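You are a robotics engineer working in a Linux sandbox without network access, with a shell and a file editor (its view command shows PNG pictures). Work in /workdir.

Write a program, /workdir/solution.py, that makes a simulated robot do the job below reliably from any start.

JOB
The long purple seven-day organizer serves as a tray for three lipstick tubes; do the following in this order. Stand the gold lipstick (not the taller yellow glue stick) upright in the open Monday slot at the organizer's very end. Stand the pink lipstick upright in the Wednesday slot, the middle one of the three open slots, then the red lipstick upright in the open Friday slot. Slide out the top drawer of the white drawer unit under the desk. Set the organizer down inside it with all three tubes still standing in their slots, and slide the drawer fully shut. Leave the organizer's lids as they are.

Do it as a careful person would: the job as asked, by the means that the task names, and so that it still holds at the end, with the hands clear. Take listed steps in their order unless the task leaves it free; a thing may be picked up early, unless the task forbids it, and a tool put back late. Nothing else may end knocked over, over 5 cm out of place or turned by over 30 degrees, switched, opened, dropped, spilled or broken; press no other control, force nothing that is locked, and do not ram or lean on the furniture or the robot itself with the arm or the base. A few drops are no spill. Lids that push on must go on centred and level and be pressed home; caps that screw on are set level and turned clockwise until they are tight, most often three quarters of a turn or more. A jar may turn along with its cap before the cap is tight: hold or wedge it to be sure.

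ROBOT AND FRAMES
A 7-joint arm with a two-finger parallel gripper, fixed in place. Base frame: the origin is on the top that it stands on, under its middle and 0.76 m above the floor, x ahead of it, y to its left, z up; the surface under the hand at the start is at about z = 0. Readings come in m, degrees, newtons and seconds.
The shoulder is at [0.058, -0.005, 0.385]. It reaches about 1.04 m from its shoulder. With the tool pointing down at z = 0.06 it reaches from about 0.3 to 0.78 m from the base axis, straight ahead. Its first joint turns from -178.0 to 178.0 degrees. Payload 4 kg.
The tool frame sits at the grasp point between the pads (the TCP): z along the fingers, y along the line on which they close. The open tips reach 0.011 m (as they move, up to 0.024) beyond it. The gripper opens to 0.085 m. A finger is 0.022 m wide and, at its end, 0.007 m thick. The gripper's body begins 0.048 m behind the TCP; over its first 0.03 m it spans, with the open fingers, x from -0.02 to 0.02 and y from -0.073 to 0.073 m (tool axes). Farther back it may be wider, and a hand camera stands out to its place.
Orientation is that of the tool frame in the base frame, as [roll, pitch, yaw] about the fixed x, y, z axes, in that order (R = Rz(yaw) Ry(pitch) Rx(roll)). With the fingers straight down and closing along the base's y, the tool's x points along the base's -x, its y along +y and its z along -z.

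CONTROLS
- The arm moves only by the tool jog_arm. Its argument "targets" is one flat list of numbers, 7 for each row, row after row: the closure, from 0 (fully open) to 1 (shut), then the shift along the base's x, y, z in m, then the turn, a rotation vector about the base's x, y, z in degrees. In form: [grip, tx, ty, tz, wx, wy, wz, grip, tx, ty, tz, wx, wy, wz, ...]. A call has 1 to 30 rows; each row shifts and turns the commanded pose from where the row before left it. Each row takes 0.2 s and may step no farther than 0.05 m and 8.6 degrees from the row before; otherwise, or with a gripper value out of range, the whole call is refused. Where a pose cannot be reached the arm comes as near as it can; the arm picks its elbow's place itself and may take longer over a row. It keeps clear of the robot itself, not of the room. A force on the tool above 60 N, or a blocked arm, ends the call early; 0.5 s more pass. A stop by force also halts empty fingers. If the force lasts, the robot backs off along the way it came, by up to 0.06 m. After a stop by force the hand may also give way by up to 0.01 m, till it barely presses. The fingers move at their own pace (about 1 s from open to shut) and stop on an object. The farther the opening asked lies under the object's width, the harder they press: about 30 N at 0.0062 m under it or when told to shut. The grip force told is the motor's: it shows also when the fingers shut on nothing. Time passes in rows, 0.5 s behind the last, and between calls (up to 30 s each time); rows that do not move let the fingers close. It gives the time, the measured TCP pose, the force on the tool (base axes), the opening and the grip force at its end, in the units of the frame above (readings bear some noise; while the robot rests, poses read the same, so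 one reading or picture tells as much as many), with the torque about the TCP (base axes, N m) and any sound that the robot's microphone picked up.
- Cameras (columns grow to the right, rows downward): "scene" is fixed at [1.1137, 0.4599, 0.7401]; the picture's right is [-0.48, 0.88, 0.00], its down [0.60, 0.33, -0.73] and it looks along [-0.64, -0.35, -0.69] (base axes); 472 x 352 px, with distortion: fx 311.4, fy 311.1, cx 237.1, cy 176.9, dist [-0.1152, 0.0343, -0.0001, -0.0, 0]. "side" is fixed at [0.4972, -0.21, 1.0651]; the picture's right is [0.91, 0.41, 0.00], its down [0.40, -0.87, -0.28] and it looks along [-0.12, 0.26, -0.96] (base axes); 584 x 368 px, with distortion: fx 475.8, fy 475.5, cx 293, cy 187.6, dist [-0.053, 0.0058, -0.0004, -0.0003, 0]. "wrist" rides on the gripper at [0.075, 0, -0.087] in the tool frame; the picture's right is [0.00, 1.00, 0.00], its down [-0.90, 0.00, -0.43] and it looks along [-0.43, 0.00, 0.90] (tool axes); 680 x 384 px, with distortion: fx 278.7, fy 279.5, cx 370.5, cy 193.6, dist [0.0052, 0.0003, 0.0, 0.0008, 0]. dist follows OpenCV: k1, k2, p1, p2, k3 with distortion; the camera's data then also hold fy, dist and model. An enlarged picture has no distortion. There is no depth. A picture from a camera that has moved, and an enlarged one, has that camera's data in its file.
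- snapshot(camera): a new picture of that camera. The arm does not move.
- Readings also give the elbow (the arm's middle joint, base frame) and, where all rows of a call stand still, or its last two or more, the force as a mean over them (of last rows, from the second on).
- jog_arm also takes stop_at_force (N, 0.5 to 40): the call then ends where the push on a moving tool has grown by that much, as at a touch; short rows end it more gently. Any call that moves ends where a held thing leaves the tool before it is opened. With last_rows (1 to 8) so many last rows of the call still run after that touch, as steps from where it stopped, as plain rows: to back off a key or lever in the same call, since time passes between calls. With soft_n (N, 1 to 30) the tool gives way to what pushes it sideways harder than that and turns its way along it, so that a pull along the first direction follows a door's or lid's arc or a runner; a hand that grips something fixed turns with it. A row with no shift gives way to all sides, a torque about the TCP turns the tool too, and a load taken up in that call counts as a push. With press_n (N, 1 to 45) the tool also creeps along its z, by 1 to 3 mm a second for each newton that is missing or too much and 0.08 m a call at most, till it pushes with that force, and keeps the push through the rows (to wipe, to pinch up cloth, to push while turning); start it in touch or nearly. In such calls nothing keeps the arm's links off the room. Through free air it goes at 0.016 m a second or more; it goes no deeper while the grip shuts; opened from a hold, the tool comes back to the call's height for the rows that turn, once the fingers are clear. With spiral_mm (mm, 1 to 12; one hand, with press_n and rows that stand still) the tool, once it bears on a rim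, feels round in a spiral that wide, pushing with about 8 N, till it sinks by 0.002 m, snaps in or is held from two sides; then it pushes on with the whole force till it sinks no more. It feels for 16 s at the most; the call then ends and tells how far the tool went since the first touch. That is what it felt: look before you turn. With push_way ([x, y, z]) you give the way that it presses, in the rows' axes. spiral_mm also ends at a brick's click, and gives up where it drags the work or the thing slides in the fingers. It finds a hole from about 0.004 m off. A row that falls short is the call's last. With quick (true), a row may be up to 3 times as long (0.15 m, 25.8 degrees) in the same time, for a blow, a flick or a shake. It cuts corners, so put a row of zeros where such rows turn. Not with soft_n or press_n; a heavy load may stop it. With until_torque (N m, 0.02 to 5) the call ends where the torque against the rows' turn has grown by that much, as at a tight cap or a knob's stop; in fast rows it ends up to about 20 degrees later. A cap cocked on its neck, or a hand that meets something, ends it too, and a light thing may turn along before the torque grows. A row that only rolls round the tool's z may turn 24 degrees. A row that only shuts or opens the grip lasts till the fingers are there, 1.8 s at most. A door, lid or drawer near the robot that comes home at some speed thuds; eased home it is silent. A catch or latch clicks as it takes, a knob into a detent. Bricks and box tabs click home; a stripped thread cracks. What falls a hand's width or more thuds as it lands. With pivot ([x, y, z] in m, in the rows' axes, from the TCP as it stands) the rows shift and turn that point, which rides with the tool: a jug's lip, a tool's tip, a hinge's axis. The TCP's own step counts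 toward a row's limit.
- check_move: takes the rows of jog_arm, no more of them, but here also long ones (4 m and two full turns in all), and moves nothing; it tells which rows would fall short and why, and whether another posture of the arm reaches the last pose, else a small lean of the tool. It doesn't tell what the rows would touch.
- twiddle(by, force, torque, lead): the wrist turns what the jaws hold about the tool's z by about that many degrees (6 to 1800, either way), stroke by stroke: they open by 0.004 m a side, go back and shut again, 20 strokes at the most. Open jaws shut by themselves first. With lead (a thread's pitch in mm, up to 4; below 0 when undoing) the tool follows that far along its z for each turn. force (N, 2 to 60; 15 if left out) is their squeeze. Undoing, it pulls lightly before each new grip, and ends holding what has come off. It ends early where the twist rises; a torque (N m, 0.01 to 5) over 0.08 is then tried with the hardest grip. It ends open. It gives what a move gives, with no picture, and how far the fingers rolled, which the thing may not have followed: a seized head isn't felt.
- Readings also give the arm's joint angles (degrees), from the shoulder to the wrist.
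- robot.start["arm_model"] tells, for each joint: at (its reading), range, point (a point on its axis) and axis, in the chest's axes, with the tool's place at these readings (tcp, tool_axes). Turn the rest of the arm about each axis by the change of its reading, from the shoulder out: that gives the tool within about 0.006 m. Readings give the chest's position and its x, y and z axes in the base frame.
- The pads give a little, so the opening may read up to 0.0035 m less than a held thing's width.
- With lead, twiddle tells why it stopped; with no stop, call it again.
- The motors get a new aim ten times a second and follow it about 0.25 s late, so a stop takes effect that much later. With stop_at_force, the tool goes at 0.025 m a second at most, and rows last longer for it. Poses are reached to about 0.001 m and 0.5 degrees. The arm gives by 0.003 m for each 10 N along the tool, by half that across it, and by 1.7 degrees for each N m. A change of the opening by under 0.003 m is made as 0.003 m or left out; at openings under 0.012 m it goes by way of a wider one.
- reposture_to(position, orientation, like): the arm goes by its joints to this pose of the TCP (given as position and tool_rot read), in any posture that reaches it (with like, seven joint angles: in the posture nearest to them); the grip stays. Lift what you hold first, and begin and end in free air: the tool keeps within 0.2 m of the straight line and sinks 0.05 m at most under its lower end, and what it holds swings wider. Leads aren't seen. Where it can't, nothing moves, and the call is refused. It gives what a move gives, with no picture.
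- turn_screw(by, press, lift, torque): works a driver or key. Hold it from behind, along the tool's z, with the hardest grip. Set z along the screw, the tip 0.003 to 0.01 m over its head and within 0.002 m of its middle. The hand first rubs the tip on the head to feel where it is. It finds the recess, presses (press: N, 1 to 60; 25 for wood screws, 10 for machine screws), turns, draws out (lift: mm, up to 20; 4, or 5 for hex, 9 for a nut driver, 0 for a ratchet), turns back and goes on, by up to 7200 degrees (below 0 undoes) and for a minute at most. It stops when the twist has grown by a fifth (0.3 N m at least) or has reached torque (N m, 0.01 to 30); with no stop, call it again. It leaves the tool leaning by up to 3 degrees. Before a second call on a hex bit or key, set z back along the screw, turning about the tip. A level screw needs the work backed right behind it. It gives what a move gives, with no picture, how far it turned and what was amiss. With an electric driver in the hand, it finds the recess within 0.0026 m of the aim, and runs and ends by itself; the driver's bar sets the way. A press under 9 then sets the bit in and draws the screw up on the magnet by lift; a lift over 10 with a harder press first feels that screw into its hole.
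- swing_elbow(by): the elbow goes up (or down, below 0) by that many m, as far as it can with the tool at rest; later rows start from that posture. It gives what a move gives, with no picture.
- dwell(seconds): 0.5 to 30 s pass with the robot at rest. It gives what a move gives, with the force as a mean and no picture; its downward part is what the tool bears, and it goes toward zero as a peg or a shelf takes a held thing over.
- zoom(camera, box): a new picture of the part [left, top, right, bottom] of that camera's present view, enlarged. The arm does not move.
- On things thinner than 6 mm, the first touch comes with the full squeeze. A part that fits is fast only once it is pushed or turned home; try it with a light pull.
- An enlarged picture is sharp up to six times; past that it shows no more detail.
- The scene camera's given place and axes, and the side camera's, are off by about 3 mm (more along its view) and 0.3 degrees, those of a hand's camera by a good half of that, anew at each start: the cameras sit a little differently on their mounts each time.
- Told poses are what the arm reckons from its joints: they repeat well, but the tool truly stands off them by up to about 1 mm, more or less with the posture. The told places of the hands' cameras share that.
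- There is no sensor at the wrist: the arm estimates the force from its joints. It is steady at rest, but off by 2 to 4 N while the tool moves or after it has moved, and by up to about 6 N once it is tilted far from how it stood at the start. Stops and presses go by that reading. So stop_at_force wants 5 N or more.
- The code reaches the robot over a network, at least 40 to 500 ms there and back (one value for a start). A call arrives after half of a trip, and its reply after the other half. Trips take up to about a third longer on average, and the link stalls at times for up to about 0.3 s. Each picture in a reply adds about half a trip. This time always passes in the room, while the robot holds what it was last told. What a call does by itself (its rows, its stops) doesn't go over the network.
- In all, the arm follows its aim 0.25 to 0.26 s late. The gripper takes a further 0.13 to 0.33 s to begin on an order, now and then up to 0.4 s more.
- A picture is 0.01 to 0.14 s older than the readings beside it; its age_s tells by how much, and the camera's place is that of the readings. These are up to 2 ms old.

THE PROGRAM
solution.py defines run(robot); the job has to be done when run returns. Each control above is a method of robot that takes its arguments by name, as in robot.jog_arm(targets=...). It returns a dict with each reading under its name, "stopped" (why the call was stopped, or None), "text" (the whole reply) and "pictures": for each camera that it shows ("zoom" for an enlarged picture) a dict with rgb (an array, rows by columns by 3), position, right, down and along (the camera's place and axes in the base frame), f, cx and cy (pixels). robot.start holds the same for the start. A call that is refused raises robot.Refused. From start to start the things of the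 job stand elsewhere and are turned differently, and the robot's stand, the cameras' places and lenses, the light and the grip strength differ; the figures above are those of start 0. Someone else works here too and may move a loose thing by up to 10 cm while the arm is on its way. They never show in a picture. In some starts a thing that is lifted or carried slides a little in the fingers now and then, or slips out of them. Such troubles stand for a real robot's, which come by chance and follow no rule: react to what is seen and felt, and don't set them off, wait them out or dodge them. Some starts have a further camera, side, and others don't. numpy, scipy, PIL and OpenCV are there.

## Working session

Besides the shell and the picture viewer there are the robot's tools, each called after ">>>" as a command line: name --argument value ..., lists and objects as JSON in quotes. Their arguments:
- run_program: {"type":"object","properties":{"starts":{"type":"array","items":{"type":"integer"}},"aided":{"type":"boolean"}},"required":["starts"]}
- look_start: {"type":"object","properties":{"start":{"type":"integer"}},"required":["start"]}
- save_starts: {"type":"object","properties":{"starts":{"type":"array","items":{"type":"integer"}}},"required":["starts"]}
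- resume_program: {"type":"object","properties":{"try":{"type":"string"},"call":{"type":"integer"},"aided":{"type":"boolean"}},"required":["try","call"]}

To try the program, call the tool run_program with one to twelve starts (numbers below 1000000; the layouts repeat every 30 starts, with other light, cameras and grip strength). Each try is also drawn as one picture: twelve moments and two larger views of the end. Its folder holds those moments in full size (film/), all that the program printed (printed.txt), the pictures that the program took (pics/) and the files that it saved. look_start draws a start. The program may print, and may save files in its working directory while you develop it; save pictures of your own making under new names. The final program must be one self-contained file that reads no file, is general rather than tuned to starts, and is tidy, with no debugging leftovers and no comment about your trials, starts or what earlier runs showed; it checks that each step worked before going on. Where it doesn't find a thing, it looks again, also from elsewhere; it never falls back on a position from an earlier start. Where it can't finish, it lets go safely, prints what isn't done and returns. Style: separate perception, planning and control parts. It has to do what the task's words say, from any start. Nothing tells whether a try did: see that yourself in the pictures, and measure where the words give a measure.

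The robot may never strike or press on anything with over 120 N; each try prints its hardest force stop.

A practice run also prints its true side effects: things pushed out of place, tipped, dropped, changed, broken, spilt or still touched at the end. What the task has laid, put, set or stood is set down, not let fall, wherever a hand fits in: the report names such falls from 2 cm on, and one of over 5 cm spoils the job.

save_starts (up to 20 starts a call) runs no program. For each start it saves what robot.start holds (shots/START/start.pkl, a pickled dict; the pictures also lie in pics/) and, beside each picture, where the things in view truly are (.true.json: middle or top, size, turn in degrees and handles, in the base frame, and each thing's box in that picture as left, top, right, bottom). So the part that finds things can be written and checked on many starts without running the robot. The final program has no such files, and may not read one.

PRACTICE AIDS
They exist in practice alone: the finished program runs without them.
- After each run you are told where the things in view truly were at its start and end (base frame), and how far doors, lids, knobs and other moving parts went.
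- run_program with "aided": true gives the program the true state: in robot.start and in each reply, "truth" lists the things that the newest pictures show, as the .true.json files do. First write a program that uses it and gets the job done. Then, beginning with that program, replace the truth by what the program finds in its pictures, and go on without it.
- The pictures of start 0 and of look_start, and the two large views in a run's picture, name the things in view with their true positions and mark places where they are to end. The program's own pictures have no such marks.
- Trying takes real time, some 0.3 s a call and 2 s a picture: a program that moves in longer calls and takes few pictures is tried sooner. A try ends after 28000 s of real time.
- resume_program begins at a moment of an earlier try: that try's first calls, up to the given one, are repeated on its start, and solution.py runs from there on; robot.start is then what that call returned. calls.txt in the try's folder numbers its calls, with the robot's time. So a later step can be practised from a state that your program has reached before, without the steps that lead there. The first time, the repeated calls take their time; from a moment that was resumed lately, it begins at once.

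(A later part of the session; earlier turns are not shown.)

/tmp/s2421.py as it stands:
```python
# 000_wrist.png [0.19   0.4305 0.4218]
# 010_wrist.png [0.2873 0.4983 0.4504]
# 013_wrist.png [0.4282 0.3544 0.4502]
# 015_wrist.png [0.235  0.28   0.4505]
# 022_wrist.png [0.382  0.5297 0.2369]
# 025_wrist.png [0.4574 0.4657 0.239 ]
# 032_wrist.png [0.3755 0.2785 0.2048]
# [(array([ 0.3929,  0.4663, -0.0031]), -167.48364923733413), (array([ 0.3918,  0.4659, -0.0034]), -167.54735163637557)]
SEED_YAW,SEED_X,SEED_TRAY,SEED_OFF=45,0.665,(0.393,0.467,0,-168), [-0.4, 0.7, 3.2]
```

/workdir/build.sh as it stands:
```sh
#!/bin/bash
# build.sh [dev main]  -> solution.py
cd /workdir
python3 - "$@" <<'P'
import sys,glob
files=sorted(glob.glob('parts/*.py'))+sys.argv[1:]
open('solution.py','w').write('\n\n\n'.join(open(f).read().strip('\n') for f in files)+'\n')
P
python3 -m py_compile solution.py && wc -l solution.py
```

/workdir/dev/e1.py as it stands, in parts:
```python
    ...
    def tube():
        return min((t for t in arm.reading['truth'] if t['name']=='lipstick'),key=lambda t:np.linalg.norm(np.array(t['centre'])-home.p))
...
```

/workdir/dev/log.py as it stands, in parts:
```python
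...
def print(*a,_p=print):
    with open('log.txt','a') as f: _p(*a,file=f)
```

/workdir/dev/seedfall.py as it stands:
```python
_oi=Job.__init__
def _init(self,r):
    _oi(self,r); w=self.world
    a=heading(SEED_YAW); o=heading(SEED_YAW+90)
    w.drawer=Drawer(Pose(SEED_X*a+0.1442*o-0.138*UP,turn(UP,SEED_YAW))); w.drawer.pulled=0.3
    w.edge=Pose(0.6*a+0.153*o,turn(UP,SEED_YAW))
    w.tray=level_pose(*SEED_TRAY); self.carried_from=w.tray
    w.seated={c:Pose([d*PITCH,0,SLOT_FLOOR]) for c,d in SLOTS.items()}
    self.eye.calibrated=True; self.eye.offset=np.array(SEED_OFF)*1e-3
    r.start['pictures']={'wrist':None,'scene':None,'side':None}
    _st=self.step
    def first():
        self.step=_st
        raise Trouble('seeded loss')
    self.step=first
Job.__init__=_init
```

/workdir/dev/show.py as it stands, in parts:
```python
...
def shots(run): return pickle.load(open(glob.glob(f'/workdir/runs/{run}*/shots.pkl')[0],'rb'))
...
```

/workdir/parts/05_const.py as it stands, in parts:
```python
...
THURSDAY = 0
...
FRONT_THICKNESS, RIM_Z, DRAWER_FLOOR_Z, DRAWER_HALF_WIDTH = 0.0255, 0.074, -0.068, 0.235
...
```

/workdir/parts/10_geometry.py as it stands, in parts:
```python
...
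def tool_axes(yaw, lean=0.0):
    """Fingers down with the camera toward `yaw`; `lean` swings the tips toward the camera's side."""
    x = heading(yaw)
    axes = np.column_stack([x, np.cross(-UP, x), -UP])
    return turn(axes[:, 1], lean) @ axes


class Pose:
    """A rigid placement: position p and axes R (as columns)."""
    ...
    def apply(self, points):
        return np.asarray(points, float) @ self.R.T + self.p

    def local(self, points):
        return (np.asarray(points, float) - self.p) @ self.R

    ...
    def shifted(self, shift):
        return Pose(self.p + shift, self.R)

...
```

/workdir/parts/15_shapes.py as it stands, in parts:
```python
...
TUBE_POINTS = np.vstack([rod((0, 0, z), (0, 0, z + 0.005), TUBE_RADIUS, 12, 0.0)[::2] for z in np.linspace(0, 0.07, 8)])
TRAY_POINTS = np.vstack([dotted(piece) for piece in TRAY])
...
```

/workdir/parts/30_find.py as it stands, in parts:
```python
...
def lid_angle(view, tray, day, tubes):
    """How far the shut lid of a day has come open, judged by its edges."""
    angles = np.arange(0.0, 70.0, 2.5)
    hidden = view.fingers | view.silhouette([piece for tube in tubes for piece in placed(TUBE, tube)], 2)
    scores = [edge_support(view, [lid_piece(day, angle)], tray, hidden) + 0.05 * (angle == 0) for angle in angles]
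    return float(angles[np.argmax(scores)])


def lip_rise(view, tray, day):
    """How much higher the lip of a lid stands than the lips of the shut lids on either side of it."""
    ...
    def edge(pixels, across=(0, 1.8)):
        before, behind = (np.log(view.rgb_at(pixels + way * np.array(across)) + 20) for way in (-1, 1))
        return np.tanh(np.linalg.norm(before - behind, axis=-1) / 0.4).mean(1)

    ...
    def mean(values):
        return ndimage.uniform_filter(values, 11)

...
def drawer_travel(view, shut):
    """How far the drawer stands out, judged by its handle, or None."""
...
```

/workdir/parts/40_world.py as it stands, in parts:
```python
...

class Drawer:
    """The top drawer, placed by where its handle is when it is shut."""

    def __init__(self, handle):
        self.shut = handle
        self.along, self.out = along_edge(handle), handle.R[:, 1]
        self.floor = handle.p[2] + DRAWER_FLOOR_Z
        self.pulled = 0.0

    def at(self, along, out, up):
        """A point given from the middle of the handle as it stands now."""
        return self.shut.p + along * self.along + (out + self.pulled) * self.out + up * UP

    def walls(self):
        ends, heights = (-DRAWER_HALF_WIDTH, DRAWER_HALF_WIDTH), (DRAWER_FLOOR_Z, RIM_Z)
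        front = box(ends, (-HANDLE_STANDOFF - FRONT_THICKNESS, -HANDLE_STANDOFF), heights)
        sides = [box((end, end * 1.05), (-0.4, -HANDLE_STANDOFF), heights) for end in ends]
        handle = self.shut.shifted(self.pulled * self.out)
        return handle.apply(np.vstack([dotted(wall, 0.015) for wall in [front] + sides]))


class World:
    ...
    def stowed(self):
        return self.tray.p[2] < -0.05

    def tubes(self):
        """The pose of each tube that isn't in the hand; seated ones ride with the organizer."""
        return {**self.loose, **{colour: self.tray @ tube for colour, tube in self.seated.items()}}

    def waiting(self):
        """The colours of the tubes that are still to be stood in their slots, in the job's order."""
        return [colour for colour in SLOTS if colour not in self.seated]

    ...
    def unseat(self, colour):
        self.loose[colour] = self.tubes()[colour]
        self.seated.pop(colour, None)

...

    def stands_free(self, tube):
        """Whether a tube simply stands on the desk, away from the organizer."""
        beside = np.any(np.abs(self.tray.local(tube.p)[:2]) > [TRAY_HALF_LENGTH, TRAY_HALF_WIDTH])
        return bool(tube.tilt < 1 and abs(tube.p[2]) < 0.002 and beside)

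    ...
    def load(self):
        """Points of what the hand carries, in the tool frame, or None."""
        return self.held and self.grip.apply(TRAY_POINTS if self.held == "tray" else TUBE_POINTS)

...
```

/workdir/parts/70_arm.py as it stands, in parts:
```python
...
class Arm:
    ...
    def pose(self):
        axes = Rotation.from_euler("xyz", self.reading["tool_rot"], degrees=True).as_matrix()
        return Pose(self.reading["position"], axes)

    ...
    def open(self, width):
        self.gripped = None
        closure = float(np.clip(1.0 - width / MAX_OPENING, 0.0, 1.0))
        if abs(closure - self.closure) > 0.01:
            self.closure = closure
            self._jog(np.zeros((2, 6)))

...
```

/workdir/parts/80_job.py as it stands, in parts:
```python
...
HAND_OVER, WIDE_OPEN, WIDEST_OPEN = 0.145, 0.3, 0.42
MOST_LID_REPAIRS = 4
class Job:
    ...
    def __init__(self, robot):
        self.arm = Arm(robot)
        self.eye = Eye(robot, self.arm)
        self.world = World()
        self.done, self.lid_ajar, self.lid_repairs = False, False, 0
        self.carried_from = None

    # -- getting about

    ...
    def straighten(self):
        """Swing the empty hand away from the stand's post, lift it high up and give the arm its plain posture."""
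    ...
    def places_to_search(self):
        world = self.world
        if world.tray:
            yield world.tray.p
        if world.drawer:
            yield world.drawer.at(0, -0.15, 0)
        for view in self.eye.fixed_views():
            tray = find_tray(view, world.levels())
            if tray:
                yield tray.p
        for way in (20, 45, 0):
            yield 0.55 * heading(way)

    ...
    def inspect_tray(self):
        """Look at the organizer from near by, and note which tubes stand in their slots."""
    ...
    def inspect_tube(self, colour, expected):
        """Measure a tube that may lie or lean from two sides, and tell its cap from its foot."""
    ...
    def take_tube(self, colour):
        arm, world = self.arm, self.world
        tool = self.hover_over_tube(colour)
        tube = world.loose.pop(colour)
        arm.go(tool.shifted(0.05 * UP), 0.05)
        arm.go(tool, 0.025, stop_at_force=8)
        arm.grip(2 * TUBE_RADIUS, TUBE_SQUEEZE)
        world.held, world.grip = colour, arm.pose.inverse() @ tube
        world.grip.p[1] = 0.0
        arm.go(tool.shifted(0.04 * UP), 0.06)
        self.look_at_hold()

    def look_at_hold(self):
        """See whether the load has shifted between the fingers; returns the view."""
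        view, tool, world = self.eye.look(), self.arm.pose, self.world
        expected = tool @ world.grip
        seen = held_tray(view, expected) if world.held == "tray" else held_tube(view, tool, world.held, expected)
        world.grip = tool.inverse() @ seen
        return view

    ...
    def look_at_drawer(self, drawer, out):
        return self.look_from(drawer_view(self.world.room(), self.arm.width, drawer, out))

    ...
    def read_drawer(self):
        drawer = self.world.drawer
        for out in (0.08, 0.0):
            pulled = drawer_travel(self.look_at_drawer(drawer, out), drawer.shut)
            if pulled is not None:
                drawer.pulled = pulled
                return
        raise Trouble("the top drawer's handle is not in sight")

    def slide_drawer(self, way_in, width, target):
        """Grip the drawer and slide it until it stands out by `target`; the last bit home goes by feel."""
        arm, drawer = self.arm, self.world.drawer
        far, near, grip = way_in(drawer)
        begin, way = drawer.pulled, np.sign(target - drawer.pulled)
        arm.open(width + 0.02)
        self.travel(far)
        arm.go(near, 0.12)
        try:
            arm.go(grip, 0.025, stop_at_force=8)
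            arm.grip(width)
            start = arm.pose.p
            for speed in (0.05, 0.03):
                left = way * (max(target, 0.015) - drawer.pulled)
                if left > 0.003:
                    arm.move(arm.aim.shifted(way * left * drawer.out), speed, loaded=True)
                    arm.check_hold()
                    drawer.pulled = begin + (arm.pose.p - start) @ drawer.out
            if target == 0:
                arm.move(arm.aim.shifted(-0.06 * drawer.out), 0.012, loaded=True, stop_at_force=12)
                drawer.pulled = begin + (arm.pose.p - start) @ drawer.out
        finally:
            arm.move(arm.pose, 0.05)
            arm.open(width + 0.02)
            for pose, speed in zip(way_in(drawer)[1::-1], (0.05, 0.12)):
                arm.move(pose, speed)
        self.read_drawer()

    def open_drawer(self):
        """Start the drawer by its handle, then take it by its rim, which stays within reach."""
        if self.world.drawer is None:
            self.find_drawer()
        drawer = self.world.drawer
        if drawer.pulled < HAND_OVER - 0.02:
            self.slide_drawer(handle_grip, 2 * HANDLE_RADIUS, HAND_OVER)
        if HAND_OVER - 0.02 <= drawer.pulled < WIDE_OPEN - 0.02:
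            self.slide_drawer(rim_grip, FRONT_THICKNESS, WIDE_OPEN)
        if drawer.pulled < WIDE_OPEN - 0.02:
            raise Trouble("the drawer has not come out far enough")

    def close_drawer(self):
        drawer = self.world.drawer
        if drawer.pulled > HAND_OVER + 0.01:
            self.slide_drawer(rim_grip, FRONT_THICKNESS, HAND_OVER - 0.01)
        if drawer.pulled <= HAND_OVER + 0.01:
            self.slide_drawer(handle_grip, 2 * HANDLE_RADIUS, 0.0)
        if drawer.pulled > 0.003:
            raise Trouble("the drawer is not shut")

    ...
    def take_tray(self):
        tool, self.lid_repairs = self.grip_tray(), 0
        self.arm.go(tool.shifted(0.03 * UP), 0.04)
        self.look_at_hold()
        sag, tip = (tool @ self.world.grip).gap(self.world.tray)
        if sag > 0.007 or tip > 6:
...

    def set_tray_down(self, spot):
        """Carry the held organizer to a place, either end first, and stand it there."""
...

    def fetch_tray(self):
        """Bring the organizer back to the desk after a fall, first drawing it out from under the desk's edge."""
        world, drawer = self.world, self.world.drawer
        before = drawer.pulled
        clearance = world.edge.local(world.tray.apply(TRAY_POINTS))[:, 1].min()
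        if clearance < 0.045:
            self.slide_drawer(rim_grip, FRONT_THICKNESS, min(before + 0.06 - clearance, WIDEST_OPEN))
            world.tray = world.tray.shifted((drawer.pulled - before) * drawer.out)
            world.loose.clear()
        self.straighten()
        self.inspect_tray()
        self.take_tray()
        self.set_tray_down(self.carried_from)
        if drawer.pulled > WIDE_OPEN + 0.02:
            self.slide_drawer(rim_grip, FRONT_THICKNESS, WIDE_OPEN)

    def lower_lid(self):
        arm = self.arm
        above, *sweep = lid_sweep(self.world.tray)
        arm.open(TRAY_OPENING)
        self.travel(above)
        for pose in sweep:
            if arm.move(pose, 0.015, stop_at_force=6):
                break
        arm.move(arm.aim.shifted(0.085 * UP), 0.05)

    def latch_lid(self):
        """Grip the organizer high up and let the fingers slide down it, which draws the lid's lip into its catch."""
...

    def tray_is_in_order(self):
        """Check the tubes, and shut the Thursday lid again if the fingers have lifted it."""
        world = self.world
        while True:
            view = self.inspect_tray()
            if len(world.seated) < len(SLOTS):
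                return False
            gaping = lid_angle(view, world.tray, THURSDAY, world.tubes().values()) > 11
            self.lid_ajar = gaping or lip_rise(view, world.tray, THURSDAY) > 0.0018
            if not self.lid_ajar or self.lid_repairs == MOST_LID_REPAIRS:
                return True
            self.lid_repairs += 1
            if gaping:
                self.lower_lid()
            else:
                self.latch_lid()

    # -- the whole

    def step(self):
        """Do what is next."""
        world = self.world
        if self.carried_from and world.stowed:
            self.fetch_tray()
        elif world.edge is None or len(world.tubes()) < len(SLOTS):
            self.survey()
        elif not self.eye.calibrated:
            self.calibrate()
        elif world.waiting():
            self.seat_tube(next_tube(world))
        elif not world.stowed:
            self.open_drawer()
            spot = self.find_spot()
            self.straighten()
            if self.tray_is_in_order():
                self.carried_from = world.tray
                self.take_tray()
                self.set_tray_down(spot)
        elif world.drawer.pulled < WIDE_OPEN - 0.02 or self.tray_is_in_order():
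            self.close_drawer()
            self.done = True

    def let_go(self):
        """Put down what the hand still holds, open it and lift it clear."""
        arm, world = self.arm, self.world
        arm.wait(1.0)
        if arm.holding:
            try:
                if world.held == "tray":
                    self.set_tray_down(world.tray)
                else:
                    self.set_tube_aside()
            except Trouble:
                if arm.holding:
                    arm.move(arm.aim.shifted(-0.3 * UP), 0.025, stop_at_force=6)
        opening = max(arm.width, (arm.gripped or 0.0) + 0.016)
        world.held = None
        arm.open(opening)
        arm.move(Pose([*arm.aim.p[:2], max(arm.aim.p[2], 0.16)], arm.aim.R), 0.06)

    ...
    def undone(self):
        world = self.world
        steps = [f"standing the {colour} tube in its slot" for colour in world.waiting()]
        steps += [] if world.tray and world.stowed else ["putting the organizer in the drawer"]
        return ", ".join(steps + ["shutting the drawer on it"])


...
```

```bash
cd /workdir && cat parts/25_fit.py parts/15_shapes.py; cat dev/lg.py dev/shots.py; ls runs | tail -30
```

```text
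# ------------------------------------------------------------------ perception: fitting shapes to pictures

def outline(view, shape, pose, spacing=3.0):
    """Points on the shape's outline (in its own frame), and the outward normals in the picture."""
    hulls = []
    for piece in shape:
        pixels = view.project(pose.apply(piece))
        order = cv2.convexHull(pixels.astype(np.float32), returnPoints=False).ravel()
        edges = np.roll(pixels[order], -1, 0) - pixels[order]
        lengths = np.linalg.norm(edges, axis=1) + 1e-9
        hulls.append((piece[order], pixels[order], edges[:, ::-1] * [1, -1] / lengths[:, None], lengths))
    points, normals, owners = [], [], []
    for owner, (corners, _, outward, lengths) in enumerate(hulls):
        ends = np.r_[0, np.cumsum(np.minimum(lengths, 1000))]
        steps = np.interp(np.arange(spacing / 2, ends[-1], spacing), ends, np.arange(len(ends)))
        edge, share = steps.astype(int), (steps % 1)[:, None]
        points.append((1 - share) * corners[edge] + share * np.roll(corners, -1, 0)[edge])
        normals.append(outward[edge])
        owners.append(np.full(len(edge), owner))
    points, normals, owners = np.vstack(points), np.vstack(normals), np.concatenate(owners)
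    pixels = view.project(pose.apply(points))
    keep = np.ones(len(points), bool)
    for beyond in (0.7, 3.0):
        for owner, (_, corners, outward, _) in enumerate(hulls):
            depth = (pixels + beyond * normals) @ outward.T - np.sum(corners * outward, 1)
            keep &= (depth.max(1) > 0) | (owners == owner)
    return points[keep], normals[keep]


def find_edges(view, colour, pixels, normals, reach, hidden):
    """Search along the normals for an edge where the colour ends: offsets in pixels, and weights."""
    step, side = 0.5, 4
    offsets = np.arange(-reach - side * step, reach + side * step + 0.1, step)
    lines = pixels[:, None] + offsets[:, None] * normals[:, None]
    rgb = view.rgb_at(lines)

    def either_side(values):
        sums = np.cumsum(values, 1) / side
        return sums[:, side:-side] - sums[:, :-2 * side], sums[:, 2 * side:] - sums[:, side:-side]

    inner, outer = either_side(sample(view.colour(colour), lines))
    contrast = np.linalg.norm(np.subtract(*either_side(np.log(rgb + 20))), axis=-1)
    strength = np.tanh(contrast / 0.3) * (1 - 0.9 * outer) * (0.4 + 0.6 * inner)
    strength[np.add(*either_side(sample(hidden, lines, outside=1.0))) > 0.01] = 0
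    best = np.argmax(strength * np.exp(-0.5 * (offsets[side:-side] / reach) ** 2), 1)
    rows = np.arange(len(pixels))
    profile = rgb[rows[:, None], best[:, None] + np.arange(2 * side + 1)]
    profile -= profile[:, -1:]
    covered = np.sum(profile * profile[:, :1], -1) / (np.sum(profile[:, :1] ** 2, -1) + 1.0)
    found = offsets[best] + step * (np.clip(covered, 0, 1).sum(1) - 0.5)
    return found, np.where(strength[rows, best] > 0.2, strength[rows, best], 0.0)


def fit(views, shape, pose, colour, freedom, reach=0.008, hidden=None):
    """Move a shape until its outline follows the colour's border in all views.

    `freedom` is how far it may be off along and about each of its own axes (0 fixes that one),
    `reach` how far from the outline the border is looked for at first.
    """
    free = np.flatnonzero(freedom)
    scale = np.eye(6)[free] * np.array(freedom, float)
    hidden = hidden or [view.fingers for view in views]
    change = np.zeros(len(free))

    for share in (1.0, 0.6, 0.3, 0.15, 0.1):
        guess, matches = pose.nudged(change @ scale), []
        for view, blind in zip(views, hidden):
            points, normals = outline(view, shape, guess)
            if len(points):
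                pixels = view.project(guess.apply(points))
                span = float(np.clip(share * reach / view.pixel_size(guess.p), 2.0, 40.0))
                offsets, weights = find_edges(view, colour, pixels, normals, span, blind)
                good = weights > 0
                weights = weights[good] * np.sqrt(min(1.0, 60 / (good.sum() + 1)))
                targets = np.sum(pixels * normals, 1) + offsets
                matches.append((view, points[good], normals[good], targets[good], weights, 0.25 * span))

        def residuals(values):
            moved, parts = pose.nudged(values @ scale), [values]
            for view, points, normals, targets, weights, softness in matches:
                miss = np.sum(view.project(moved.apply(points)) * normals, 1) - targets
                parts.append(weights * np.sign(miss) * softness * np.sqrt(np.log1p((miss / softness) ** 2)) / 0.5)
            return np.concatenate(parts)

        change = least_squares(residuals, change, max_nfev=12, xtol=1e-3).x
    return pose.nudged(change @ scale)


def agreement(view, shape, pose, colour, covered=False):
    """The share of the shape that is in sight, and how much better it matches the colour than its surround."""
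    pieces = placed(shape, pose)
    mask = view.silhouette(pieces)
    inner = grown(mask, -1)
    shown = inner & ~(view.fingers | covered)
    ring = grown(mask, np.clip(0.004 / view.pixel_size(pose.p), 3, 12)) & ~grown(mask, 1) & ~view.fingers
    if shown.sum() < 8 or not ring.any():
        return 0.0, 0.0
    in_frame = sample(np.ones_like(mask), view.project(np.vstack(pieces))).mean()
    match = view.colour(colour)
    return in_frame * shown.sum() / inner.sum(), match[shown].mean() - match[ring].mean()


def edge_support(view, shape, pose, hidden):
    """How much of the shape's visible outline lies on edges of any colour, from 0 to 1."""
    points, normals = outline(view, shape, pose, spacing=2.0)
    lines = view.project(pose.apply(points))[:, None] + np.arange(-2.5, 2.6)[:, None] * normals[:, None]
    lines = lines[sample(hidden, lines, outside=1.0).max(1) < 0.01]
    logs = np.log(view.rgb_at(lines) + 20)
    contrast = np.linalg.norm(logs[:, 3:] - logs[:, :-3], axis=-1).max(1)
    return float(np.clip((contrast - 0.08) / 0.15, 0, 1).sum() / max(len(lines), 0.4 * len(points), 1))
# ------------------------------------------------------------------ shapes, as lists of convex pieces

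def box(xs, ys, zs):
    return np.array(list(itertools.product(xs, ys, zs)), float)


def rod(start, end, radius, sides=24, bevel=0.001):
    axes = axes_along(np.subtract(end, start))
    angles = np.linspace(0, 2 * np.pi, sides, endpoint=False)
    ring = np.outer(np.cos(angles), axes[:, 0]) + np.outer(np.sin(angles), axes[:, 1])
    inset = bevel * axes[:, 2]
    return np.vstack([(radius - bevel) * ring + start, radius * ring + start + inset,
                      (radius - bevel) * ring + end, radius * ring + end - inset])


def placed(shape, pose):
    return [pose.apply(piece) for piece in shape]


def dotted(corners, spacing=0.005):
    """Points that fill a box."""
    edges = corners[[4, 2, 1]] - corners[0]
    return corners[0] + box(*(np.linspace(0, 1, int(np.linalg.norm(edge) / spacing) + 2) for edge in edges)) @ edges


def lid_piece(day, angle):
    """The lid of a day (-3 is Monday), swung open by `angle`."""
    hinge = Pose([day * PITCH, TRAY_HALF_WIDTH, HINGE_Z], turn([-1, 0, 0], angle))
    return hinge.apply(box((-LID_WIDTH / 2, LID_WIDTH / 2), (-LID_LENGTH, 0), (-0.0008, 0.0018)))


def handle_shape():
    bend = [(HANDLE_SPAN / 2 - HANDLE_BEND * (1 - np.sin(a)), -HANDLE_BEND * (1 - np.cos(a)), 0)
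            for a in np.linspace(0, np.pi / 2, 3)]
    right = np.array(bend + [(HANDLE_SPAN / 2, -HANDLE_STANDOFF, 0)])
    spine = np.vstack([right[::-1] * [-1, 1, 1], right])
    return [rod(a, b, HANDLE_RADIUS, 12, 0.0) for a, b in zip(spine, spine[1:])]


def tip_reach(opening):
    """How far the finger tips stand beyond the TCP."""
    return np.sqrt(0.057 ** 2 - (opening / 2 - 0.005) ** 2) - 0.032


def finger_boxes(opening):
    """Both fingers with their linkage, as (x, y, z) ranges in the tool frame."""
    half, tip = opening / 2, tip_reach(opening)
    right = [((-0.011, 0.011), (half, half + 0.008), (tip - 0.018, tip)),
             ((-0.011, 0.011), (half, half + 0.014), (tip - 0.036, tip - 0.018)),
             ((-0.014, 0.014), (half, half + 0.026), (tip - 0.046, tip - 0.036)),
             ((-0.02, 0.02), (min(half, 0.02), half + 0.034), (-0.05, tip - 0.046)),
             ((-0.02, 0.02), (0.012, max(half + 0.034, 0.06)), (-0.078, -0.048))]
    return right + [(x, (-y[1], -y[0]), z) for x, y, z in right]


HAND_BOXES = [((-0.02, 0.02), (-0.04, 0.04), (-0.078, -0.062)),
              ((-0.038, 0.038), (-0.062, 0.062), (-0.1, -0.078)),
              ((-0.046, 0.046), (-0.046, 0.046), (-0.35, -0.1)),
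              ((0.0, 0.097), (-0.018, 0.018), (-0.12, -0.074)),
              ((0.0, 0.085), (-0.048, 0.048), (-0.2, -0.135))]
TUBE = [rod((0, 0, 0), (0, 0, FOOT_LENGTH), FOOT_RADIUS),
        rod((0, 0, FOOT_LENGTH), (0, 0, TUBE_LENGTH), TUBE_RADIUS)]
TUBE_TOP = [rod((0, 0, TUBE_LENGTH - 0.002), (0, 0, TUBE_LENGTH), TUBE_RADIUS)]
TRAY_BODY = box((-TRAY_HALF_LENGTH, TRAY_HALF_LENGTH), (-TRAY_HALF_WIDTH, TRAY_HALF_WIDTH), (0, TRAY_HEIGHT))
TRAY = [TRAY_BODY] + [lid_piece(day, LID_OPEN * (day in SLOTS.values())) for day in range(-3, 4)]
HANDLE = handle_shape()
TUBE_POINTS = np.vstack([rod((0, 0, z), (0, 0, z + 0.005), TUBE_RADIUS, 12, 0.0)[::2] for z in np.linspace(0, 0.07, 8)])
TRAY_POINTS = np.vstack([dotted(piece) for piece in TRAY])


def slot_floor(tray, day):
    return tray.apply([day * PITCH, 0, SLOT_FLOOR])


def foot_in_slot(tray, colour, tube):
    offset = tray.local(tube.p) - [SLOTS[colour] * PITCH, 0, SLOT_FLOOR]
    return bool(np.all(np.abs(offset) < [0.007, 0.011, 0.009]))
import sys,re,glob
f=glob.glob(f'/workdir/runs/{sys.argv[1]}*/log.txt')[0]; a,b=int(sys.argv[2]),int(sys.argv[3]); keep=sys.argv[4:] 
for i,l in enumerate(open(f),1):
    if a<=i<=b:
        l=l.rstrip()
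        if keep and not any(k in l for k in keep): continue
        l=re.sub(r' (top drawer|thursday lid|k top drawer|hursday lid)=\S+','',l); l=l.replace(', ',',').replace('.0t','t').replace('0.','.')
        print(i,l[:230])
import sys,pickle,glob,cv2,numpy as np
from PIL import Image,ImageDraw
S=pickle.load(open(glob.glob(f'/workdir/runs/{sys.argv[1]}*/shots.pkl')[0],'rb')); I=[int(x) for x in sys.argv[2:]]
n=min(3,len(I)); W=Image.new('RGB',(510*n,288*((len(I)+n-1)//n)))
for k,i in enumerate(I):
    t=Image.fromarray(cv2.imdecode(S[i]['pic']['png'],1)).resize((510,288)); ImageDraw.Draw(t).text((4,4),f"{i} {S[i]['tag']}",fill=(0,0,255)); W.paste(t,(510*(k%n),288*(k//n)))
W.save('/tmp/shots.png')
068_start2105
068_start2107
068_start2108
068_start2109
068_start2110
068_start2111
068_start2113
068_start2115
069_start2116
069_start2118
069_start2120
069_start2123
069_start2126
069_start2128
070_start2120
070_start2126
071_start2402
071_start2403
071_start2406
071_start2408
071_start2410
071_start2414
071_start2417
071_start2420
071_start2421
071_start2423
071_start2426
071_start2428
072_start2421
073_start2421
```

```bash
cd /workdir && for r in 072 073; do echo == $r; grep TRUE runs/${r}*/log.txt | tail -1 | cut -c1-500; done; python3 - <<'P'
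import pickle,glob
for r in ('072','073'):
    S=pickle.load(open(glob.glob(f'/workdir/runs/{r}*/shots.pkl')[0],'rb'))
    print(r,len(S),[ (i,s['tag']) for i,s in enumerate(S)][-14:] if r=='072' else [ (i,s['tag']) for i,s in enumerate(S)])
seen={}
for s in S[:8]:
    for t in s['truth']: seen[t['name']+str(t.get('colour',''))]=t
for k,t in seen.items():
    if 'drawer' in k or (t.get('centre') and t['centre'][2]<-0.05): print(str(t)[:330])
P
ls runs | grep -E "906|2421"
```

```text
== 072
  PIC 43  TRUE lips[0.324, 0.712, -0.196]y-133.0t90 lips[0.213, 0.684, -0.196]y-157.0t90 lips[0.248, 0.583, -0.196]y-134.0t90 pill[0.318, 0.607, -0.18]y-93.0t3 k top drawer=0.3004 thursday lid=20.1
== 073
  PIC 4  TRUE lips[0.324, 0.713, -0.196]y-133.0t90 lips[0.213, 0.684, -0.196]y-157.0t90 lips[0.248, 0.583, -0.196]y-134.0t90 pill[0.318, 0.607, -0.18]y-93.0t3 k top drawer=0.3004
072 44 [(30, 'look_at_drawer<read_drawer'), (31, 'look_at_drawer<read_drawer'), (32, 'look_at_drawer<read_drawer'), (33, 'look_at_drawer<read_drawer'), (34, 'look_at_drawer<read_drawer'), (35, 'look_at_drawer<read_drawer'), (36, 'look_at_drawer<read_drawer'), (37, 'look_at_drawer<read_drawer'), (38, 'look_at_drawer<read_drawer'), (39, 'look_at_drawer<read_drawer'), (40, 'look_at_drawer<read_drawer'), (41, 'look_at_drawer<read_drawer'), (42, 'look_at_drawer<read_drawer'), (43, 'look_at_drawer<read_drawer')]
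073 5 [(0, 'look_at_drawer<read_drawer'), (1, 'look_at<inspect_tray'), (2, 'survey<recover'), (3, 'survey<recover'), (4, 'survey<recover')]
{'name': 'lipstick', 'centre': [0.248, 0.583, -0.196], 'size': [0.021, 0.021, 0.066], 'yaw': -134.0, 'tilt': 90, 'foot_top_z': [-0.21, -0.182]}
{'name': 'desk top drawer', 'centre': [0.35, 0.59, -0.171], 'handles': [[0.156, 0.784, -0.138]], 'moves': 'slides', 'axis': [-0.71, 0.71, 0.0], 'now': 0.3004, 'shut_open': [0.0, 0.447]}
{'name': 'pill organizer', 'centre': [0.318, 0.607, -0.18], 'size': [0.217, 0.04, 0.02], 'yaw': -93.0, 'tilt': 3, 'foot_top_z': [-0.195, -0.164]}
{'name': 'desk pedestal drawer1', 'top': [0.394, 0.546, -0.206], 'size': [0.491, 0.555], 'yaw': -135.0}
{'name': 'lipstick cap', 'centre': [0.338, 0.7, -0.196], 'size': [0.022, 0.022, 0.046], 'yaw': -133.0, 'tilt': 90, 'foot_top_z': [-0.211, -0.181]}
{'name': 'pill organizer tuesday lid', 'centre': [0.318, 0.669, -0.165], 'handles': [[0.297, 0.67, -0.165]], 'moves': 'turns', 'axis': [0.05, 1.0, 0.05], 'pivot': [0.341, 0.668, -0.166], 'now': -0.0, 'shut_open': [0.0, 125.0]}
{'name': 'pill organizer thursday lid', 'centre': [0.317, 0.606, -0.16], 'handles': [[0.297, 0.607, -0.153]], 'moves': 'turns', 'axis': [0.05, 1.0, 0.05], 'pivot': [0.338, 0.606, -0.169], 'now': 20.1, 'shut_open': [0.0, 125.0]}
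{'name': 'pill organizer monday lid', 'centre': [0.356, 0.697, -0.146], 'handles': [[0.368, 0.696, -0.129]], 'moves': 'turns', 'axis': [0.05, 1.0, 0.05], 'pivot': [0.342, 0.699, -0.164], 'now': 125.0, 'shut_open': [0.0, 125.0]}
{'name': 'pill organizer wednesday lid', 'centre': [0.353, 0.635, -0.149], 'handles': [[0.365, 0.634, -0.132]], 'moves': 'turns', 'axis': [0.05, 1.0, 0.05], 'pivot': [0.339, 0.637, -0.167], 'now': 125.0, 'shut_open': [0.0, 125.0]}
041_start906
045_start906
046_start906
048_start906
050_start906
051_start906
053_start906
055_start906
056_start906
057_start906
058_start906
059_start906
060_start906
061_start906
062_start906
071_start2421
072_start2421
073_start2421
```

```bash
cd /workdir && python3 - <<'P'
def sub(f,a,b,n=1):
    s=open(f).read(); assert s.count(a)==n,(f,a,s.count(a)); open(f,'w').write(s.replace(a,b))
J='parts/80_job.py'; W='parts/40_world.py'
sub(W,'''class Drawer:
''','''def in_drawer(thing):
    return bool(thing.p[2] < -0.05)


class Drawer:
''')
sub(W,"        return self.tray.p[2] < -0.05\n","        return self.tray is not None and in_drawer(self.tray)\n")
sub(W,'''    def stands_free(self, tube):''','''    def note_drawer(self, pulled):
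        """Keep how far the drawer stands out; what is in it rides along."""
        shift, self.drawer.pulled = (pulled - self.drawer.pulled) * self.drawer.out, pulled
        self.tray = self.tray.shifted(self.stowed * shift)
        self.loose = {colour: tube.shifted(in_drawer(tube) * shift) for colour, tube in self.loose.items()}

    def stands_free(self, tube):''')
sub(J,"        self.carried_from = None\n\n    # -- getting about","        self.desk_place, self.tray_fell = None, False\n\n    # -- getting about")
sub(J,'''        world = self.world
        world.unseat(colour)
''','''        world = self.world
        if in_drawer(world.tubes()[colour]):
            self.draw_out(world.tubes()[colour].apply(TUBE_POINTS))
            self.inspect_tube(colour, world.tubes()[colour])
        world.unseat(colour)
''')
sub(J,'''        for out in (0.08, 0.0):
            pulled = drawer_travel(self.look_at_drawer(drawer, out), drawer.shut)
            if pulled is not None:
                drawer.pulled = pulled
''','''        for out in np.array([0.08, 0.0]) - max(0.0, drawer.pulled - WIDE_OPEN):
            pulled = drawer_travel(self.look_at_drawer(drawer, out), drawer.shut)
            if pulled is not None:
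                self.world.note_drawer(pulled)
''')
sub(J,"drawer.pulled = begin + (arm.pose.p - start) @ drawer.out","self.world.note_drawer(begin + (arm.pose.p - start) @ drawer.out)",2)
sub(J,"        if HAND_OVER - 0.02 <= drawer.pulled < WIDE_OPEN - 0.02:","        if drawer.pulled >= HAND_OVER - 0.02 and abs(drawer.pulled - WIDE_OPEN) > 0.02:")
sub(J,'''    def close_drawer(self):''','''    def draw_out(self, points):
        """Slide the open drawer until the points of a thing in it are clear of the desk's edge, and no farther."""
        spans, pulled = self.world.edge.local(points)[:, 1], self.world.drawer.pulled
        target = np.clip(pulled + max(0.03 - spans.min(), 0.1 - spans.mean()), WIDE_OPEN, WIDEST_OPEN)
        if abs(target - pulled) > 0.02:
            self.slide_drawer(rim_grip, FRONT_THICKNESS, target)
            self.straighten()

    def close_drawer(self):''')
sub(J,"        self.carried_from = None\n        self.look_at_hold()","        self.look_at_hold()")
s=open(J).read(); a=s.index('    def fetch_tray'); b=s.index('    def lower_lid'); s=s[:a]+s[b:]
a=s.index('    def tray_is_in_order'); b=s.index('    # -- the whole')
s=s[:a]+'''    def mend_lid(self, view):
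        """Work on the Thursday lid if the view shows that the fingers have lifted it; returns whether it did."""
        world = self.world
        gaping = lid_angle(view, world.tray, THURSDAY, world.tubes().values()) > 11
        self.lid_ajar = gaping or lip_rise(view, world.tray, THURSDAY) > 0.0018
        if not self.lid_ajar or self.lid_repairs == MOST_LID_REPAIRS:
            return False
        self.lid_repairs += 1
        if gaping:
            self.lower_lid()
        else:
            self.latch_lid()
        return True

    def tray_is_in_order(self):
        """Whether all tubes stand in their slots; if so, the Thursday lid is seen to as well."""
        while True:
            view = self.inspect_tray()
            if self.world.waiting() or not self.mend_lid(view):
                return not self.world.waiting()

    def fetch_tray(self):
        """Bring the organizer back to its place on the desk after it has fallen into the drawer."""
        self.draw_out(self.world.tray.apply(TRAY_POINTS))
        if not self.mend_lid(self.inspect_tray()):
            self.take_tray()
            self.set_tray_down(self.desk_place)
            self.world.loose.clear()

'''+s[b:]
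open(J,'w').write(s)
sub(J,"        if self.carried_from and world.stowed:","        if self.tray_fell and world.stowed:")
sub(J,"                self.carried_from = world.tray\n","                self.desk_place, self.tray_fell = world.tray, False\n")
sub(J,'''        opening = max(arm.width, (arm.gripped or 0.0) + 0.016)
''','''        if world.held == "tray":
            self.tray_fell = True
            world.seated.clear()
        opening = max(arm.width, (arm.gripped or 0.0) + 0.016)
''')
sub(J,"steps += [] if world.tray and world.stowed else","steps += [] if world.stowed else")
sub('dev/seedfall.py',"self.carried_from=w.tray","self.desk_place=w.tray; w.held='tray'; w.grip=Pose([0,0,0.024],tool_axes(0))")
P
./build.sh /tmp/s2421.py dev/seedfall.py dev/wrap.py
```

```text
1953 solution.py
```

>>> resume_program --try "071_start2421" --call 165 --aided true

```text
start 2421: the program ran to its end; ended at 1568 s after 763 calls; force stops 0; side effects: lipstick tipped; lipstick tipped; gold lipstick tipped; pill week tipped; picture: runs/074_start2421/film.png
truly, at the start (base frame, m): lipstick middle [0.311, 0.24, 0.033], turned 45.0 degrees; pill organizer Monday cell top [0.484, 0.487, 0.004], turned -168.0 degrees; lipstick middle [0.431, 0.346, 0.033], turned 45.0 degrees; pill organizer Wednesday cell top [0.424, 0.473, 0.004], turned -168.0 degrees; lipstick middle [0.233, 0.29, 0.033], turned 45.0 degrees; pill organizer Friday cell top [0.363, 0.46, 0.004], turned -168.0 degrees; desk top drawer middle [0.563, 0.378, -0.171], slid to 0.0 (shut 0.0, open 0.447); pill organizer middle [0.393, 0.467, 0.01], turned -168.0 degrees; pill organizer friday lid middle [0.37, 0.427, 0.039], turned to 125.0 degrees (shut 0.0, open 125.0); pill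 organizer sunday lid middle [0.302, 0.449, 0.022], turned to -0.0 degrees (shut 0.0, open 125.0); lipstick cap middle [0.233, 0.29, 0.052], turned 45.0 degrees; pill organizer saturday lid middle [0.332, 0.456, 0.022], turned to -0.0 degrees (shut 0.0, open 125.0); lipstick cap middle [0.431, 0.346, 0.052], turned 45.0 degrees; pill organizer wednesday lid middle [0.431, 0.44, 0.039], turned to 125.0 degrees (shut 0.0, open 125.0); pill organizer thursday lid middle [0.393, 0.47, 0.022], turned to -0.0 degrees (shut 0.0, open 125.0); lipstick cap middle [0.311, 0.24, 0.052], turned 45.0 degrees
truly, at the end (base frame, m): lipstick middle [0.509, 0.433, 0.014], turned 11.0 degrees; pill organizer Monday cell top [0.479, 0.488, 0.02], turned -161.0 degrees; lipstick middle [0.213, 0.683, -0.196], turned -157.0 degrees; pill organizer Wednesday cell top [0.42, 0.468, 0.02], turned -161.0 degrees; lipstick middle [0.248, 0.582, -0.196], turned -134.0 degrees; pill organizer Friday cell top [0.361, 0.449, 0.02], turned -161.0 degrees; desk top drawer middle [0.351, 0.59, -0.171], slid to 0.2997 (shut 0.0, open 0.447); pill organizer middle [0.393, 0.453, 0.021], turned -161.0 degrees; desk pedestal drawer1 top [0.395, 0.546, -0.206], turned -135.0 degrees; pill organizer tuesday lid middle [0.455, 0.462, 0.025], turned to 0.0 degrees (shut 0.0, open 125.0); lipstick cap middle [0.506, 0.451, 0.016], turned 11.0 degrees; pill organizer monday lid middle [0.492, 0.448, 0.002], turned to 96.9 degrees (shut 0.0, open 125.0); pill organizer thursday lid middle [0.396, 0.442, 0.025], turned to 0.0 degrees (shut 0.0, open 125.0); pill organizer wednesday lid middle [0.434, 0.428, 0.002], turned to 95.8 degrees (shut 0.0, open 125.0); blank coaster middle [0.537, 0.339, 0.003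], turned 45.0 degrees; eraser middle [0.538, 0.551, 0.006], turned -105.0 degrees
truly, parts that move: desk top drawer slides from 0 (shut) to 447 (open) mm: 0 at the start, 0 to 365.2 on the way, 299.7 at the end; pill organizer friday lid turns from 0 (shut) to 125 (open) degrees: 125 at the start, 95.7 to 125 on the way, 95.7 at the end; pill organizer sunday lid turns from 0 (shut) to 125 (open) degrees: -0 at the start, -0 to -0 on the way, 0 at the end; pill organizer saturday lid turns from 0 (shut) to 125 (open) degrees: -0 at the start, -0 to -0 on the way, 0 at the end; pill organizer wednesday lid turns from 0 (shut) to 125 (open) degrees: 125 at the start, 95.8 to 125 on the way, 95.8 at the end; pill organizer thursday lid turns from 0 (shut) to 125 (open) degrees: -0 at the start, -0 to 20.1 on the way, 0 at the end; pill organizer tuesday lid turns from 0 (shut) to 125 (open) degrees: -0 at the start, -0 to -0 on the way, 0 at the end; pill organizer monday lid turns from 0 (shut) to 125 (open) degrees: 125 at the start, 96.8 to 125 on the way, 96.9 at the end
Trouble: seeded loss
Trouble: the fingers have lost what they held
Trouble: the hand did not get to [ 0.33   0.714 -0.172]: stopped in row 13: the force on the tool changed by as much as was asked; the commanded pose now lies on the row's line, as far along as the tool got
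Trouble: the hand did not get to [ 0.33   0.714 -0.172]: it fell short
Trouble: the hand did not get to [ 0.331  0.714 -0.172]: it fell short
Trouble: the hand did not get to [ 0.331  0.714 -0.172]: stopped in row 11: the force on the tool changed by as much as was asked; the commanded pose now lies on the row's line, as far along as the tool got
Trouble: the fingers have lost what they held
Trouble: there is no clear way to the gold tube
Trouble: there is no clear way to the gold tube
Trouble: there is no clear way to the gold tube
Trouble: there is no clear way to the gold tube
Not done: standing the gold tube in its slot, standing the pink tube in its slot, standing the red tube in its slot, putting the organizer in the drawer, shutting the drawer on it.
```

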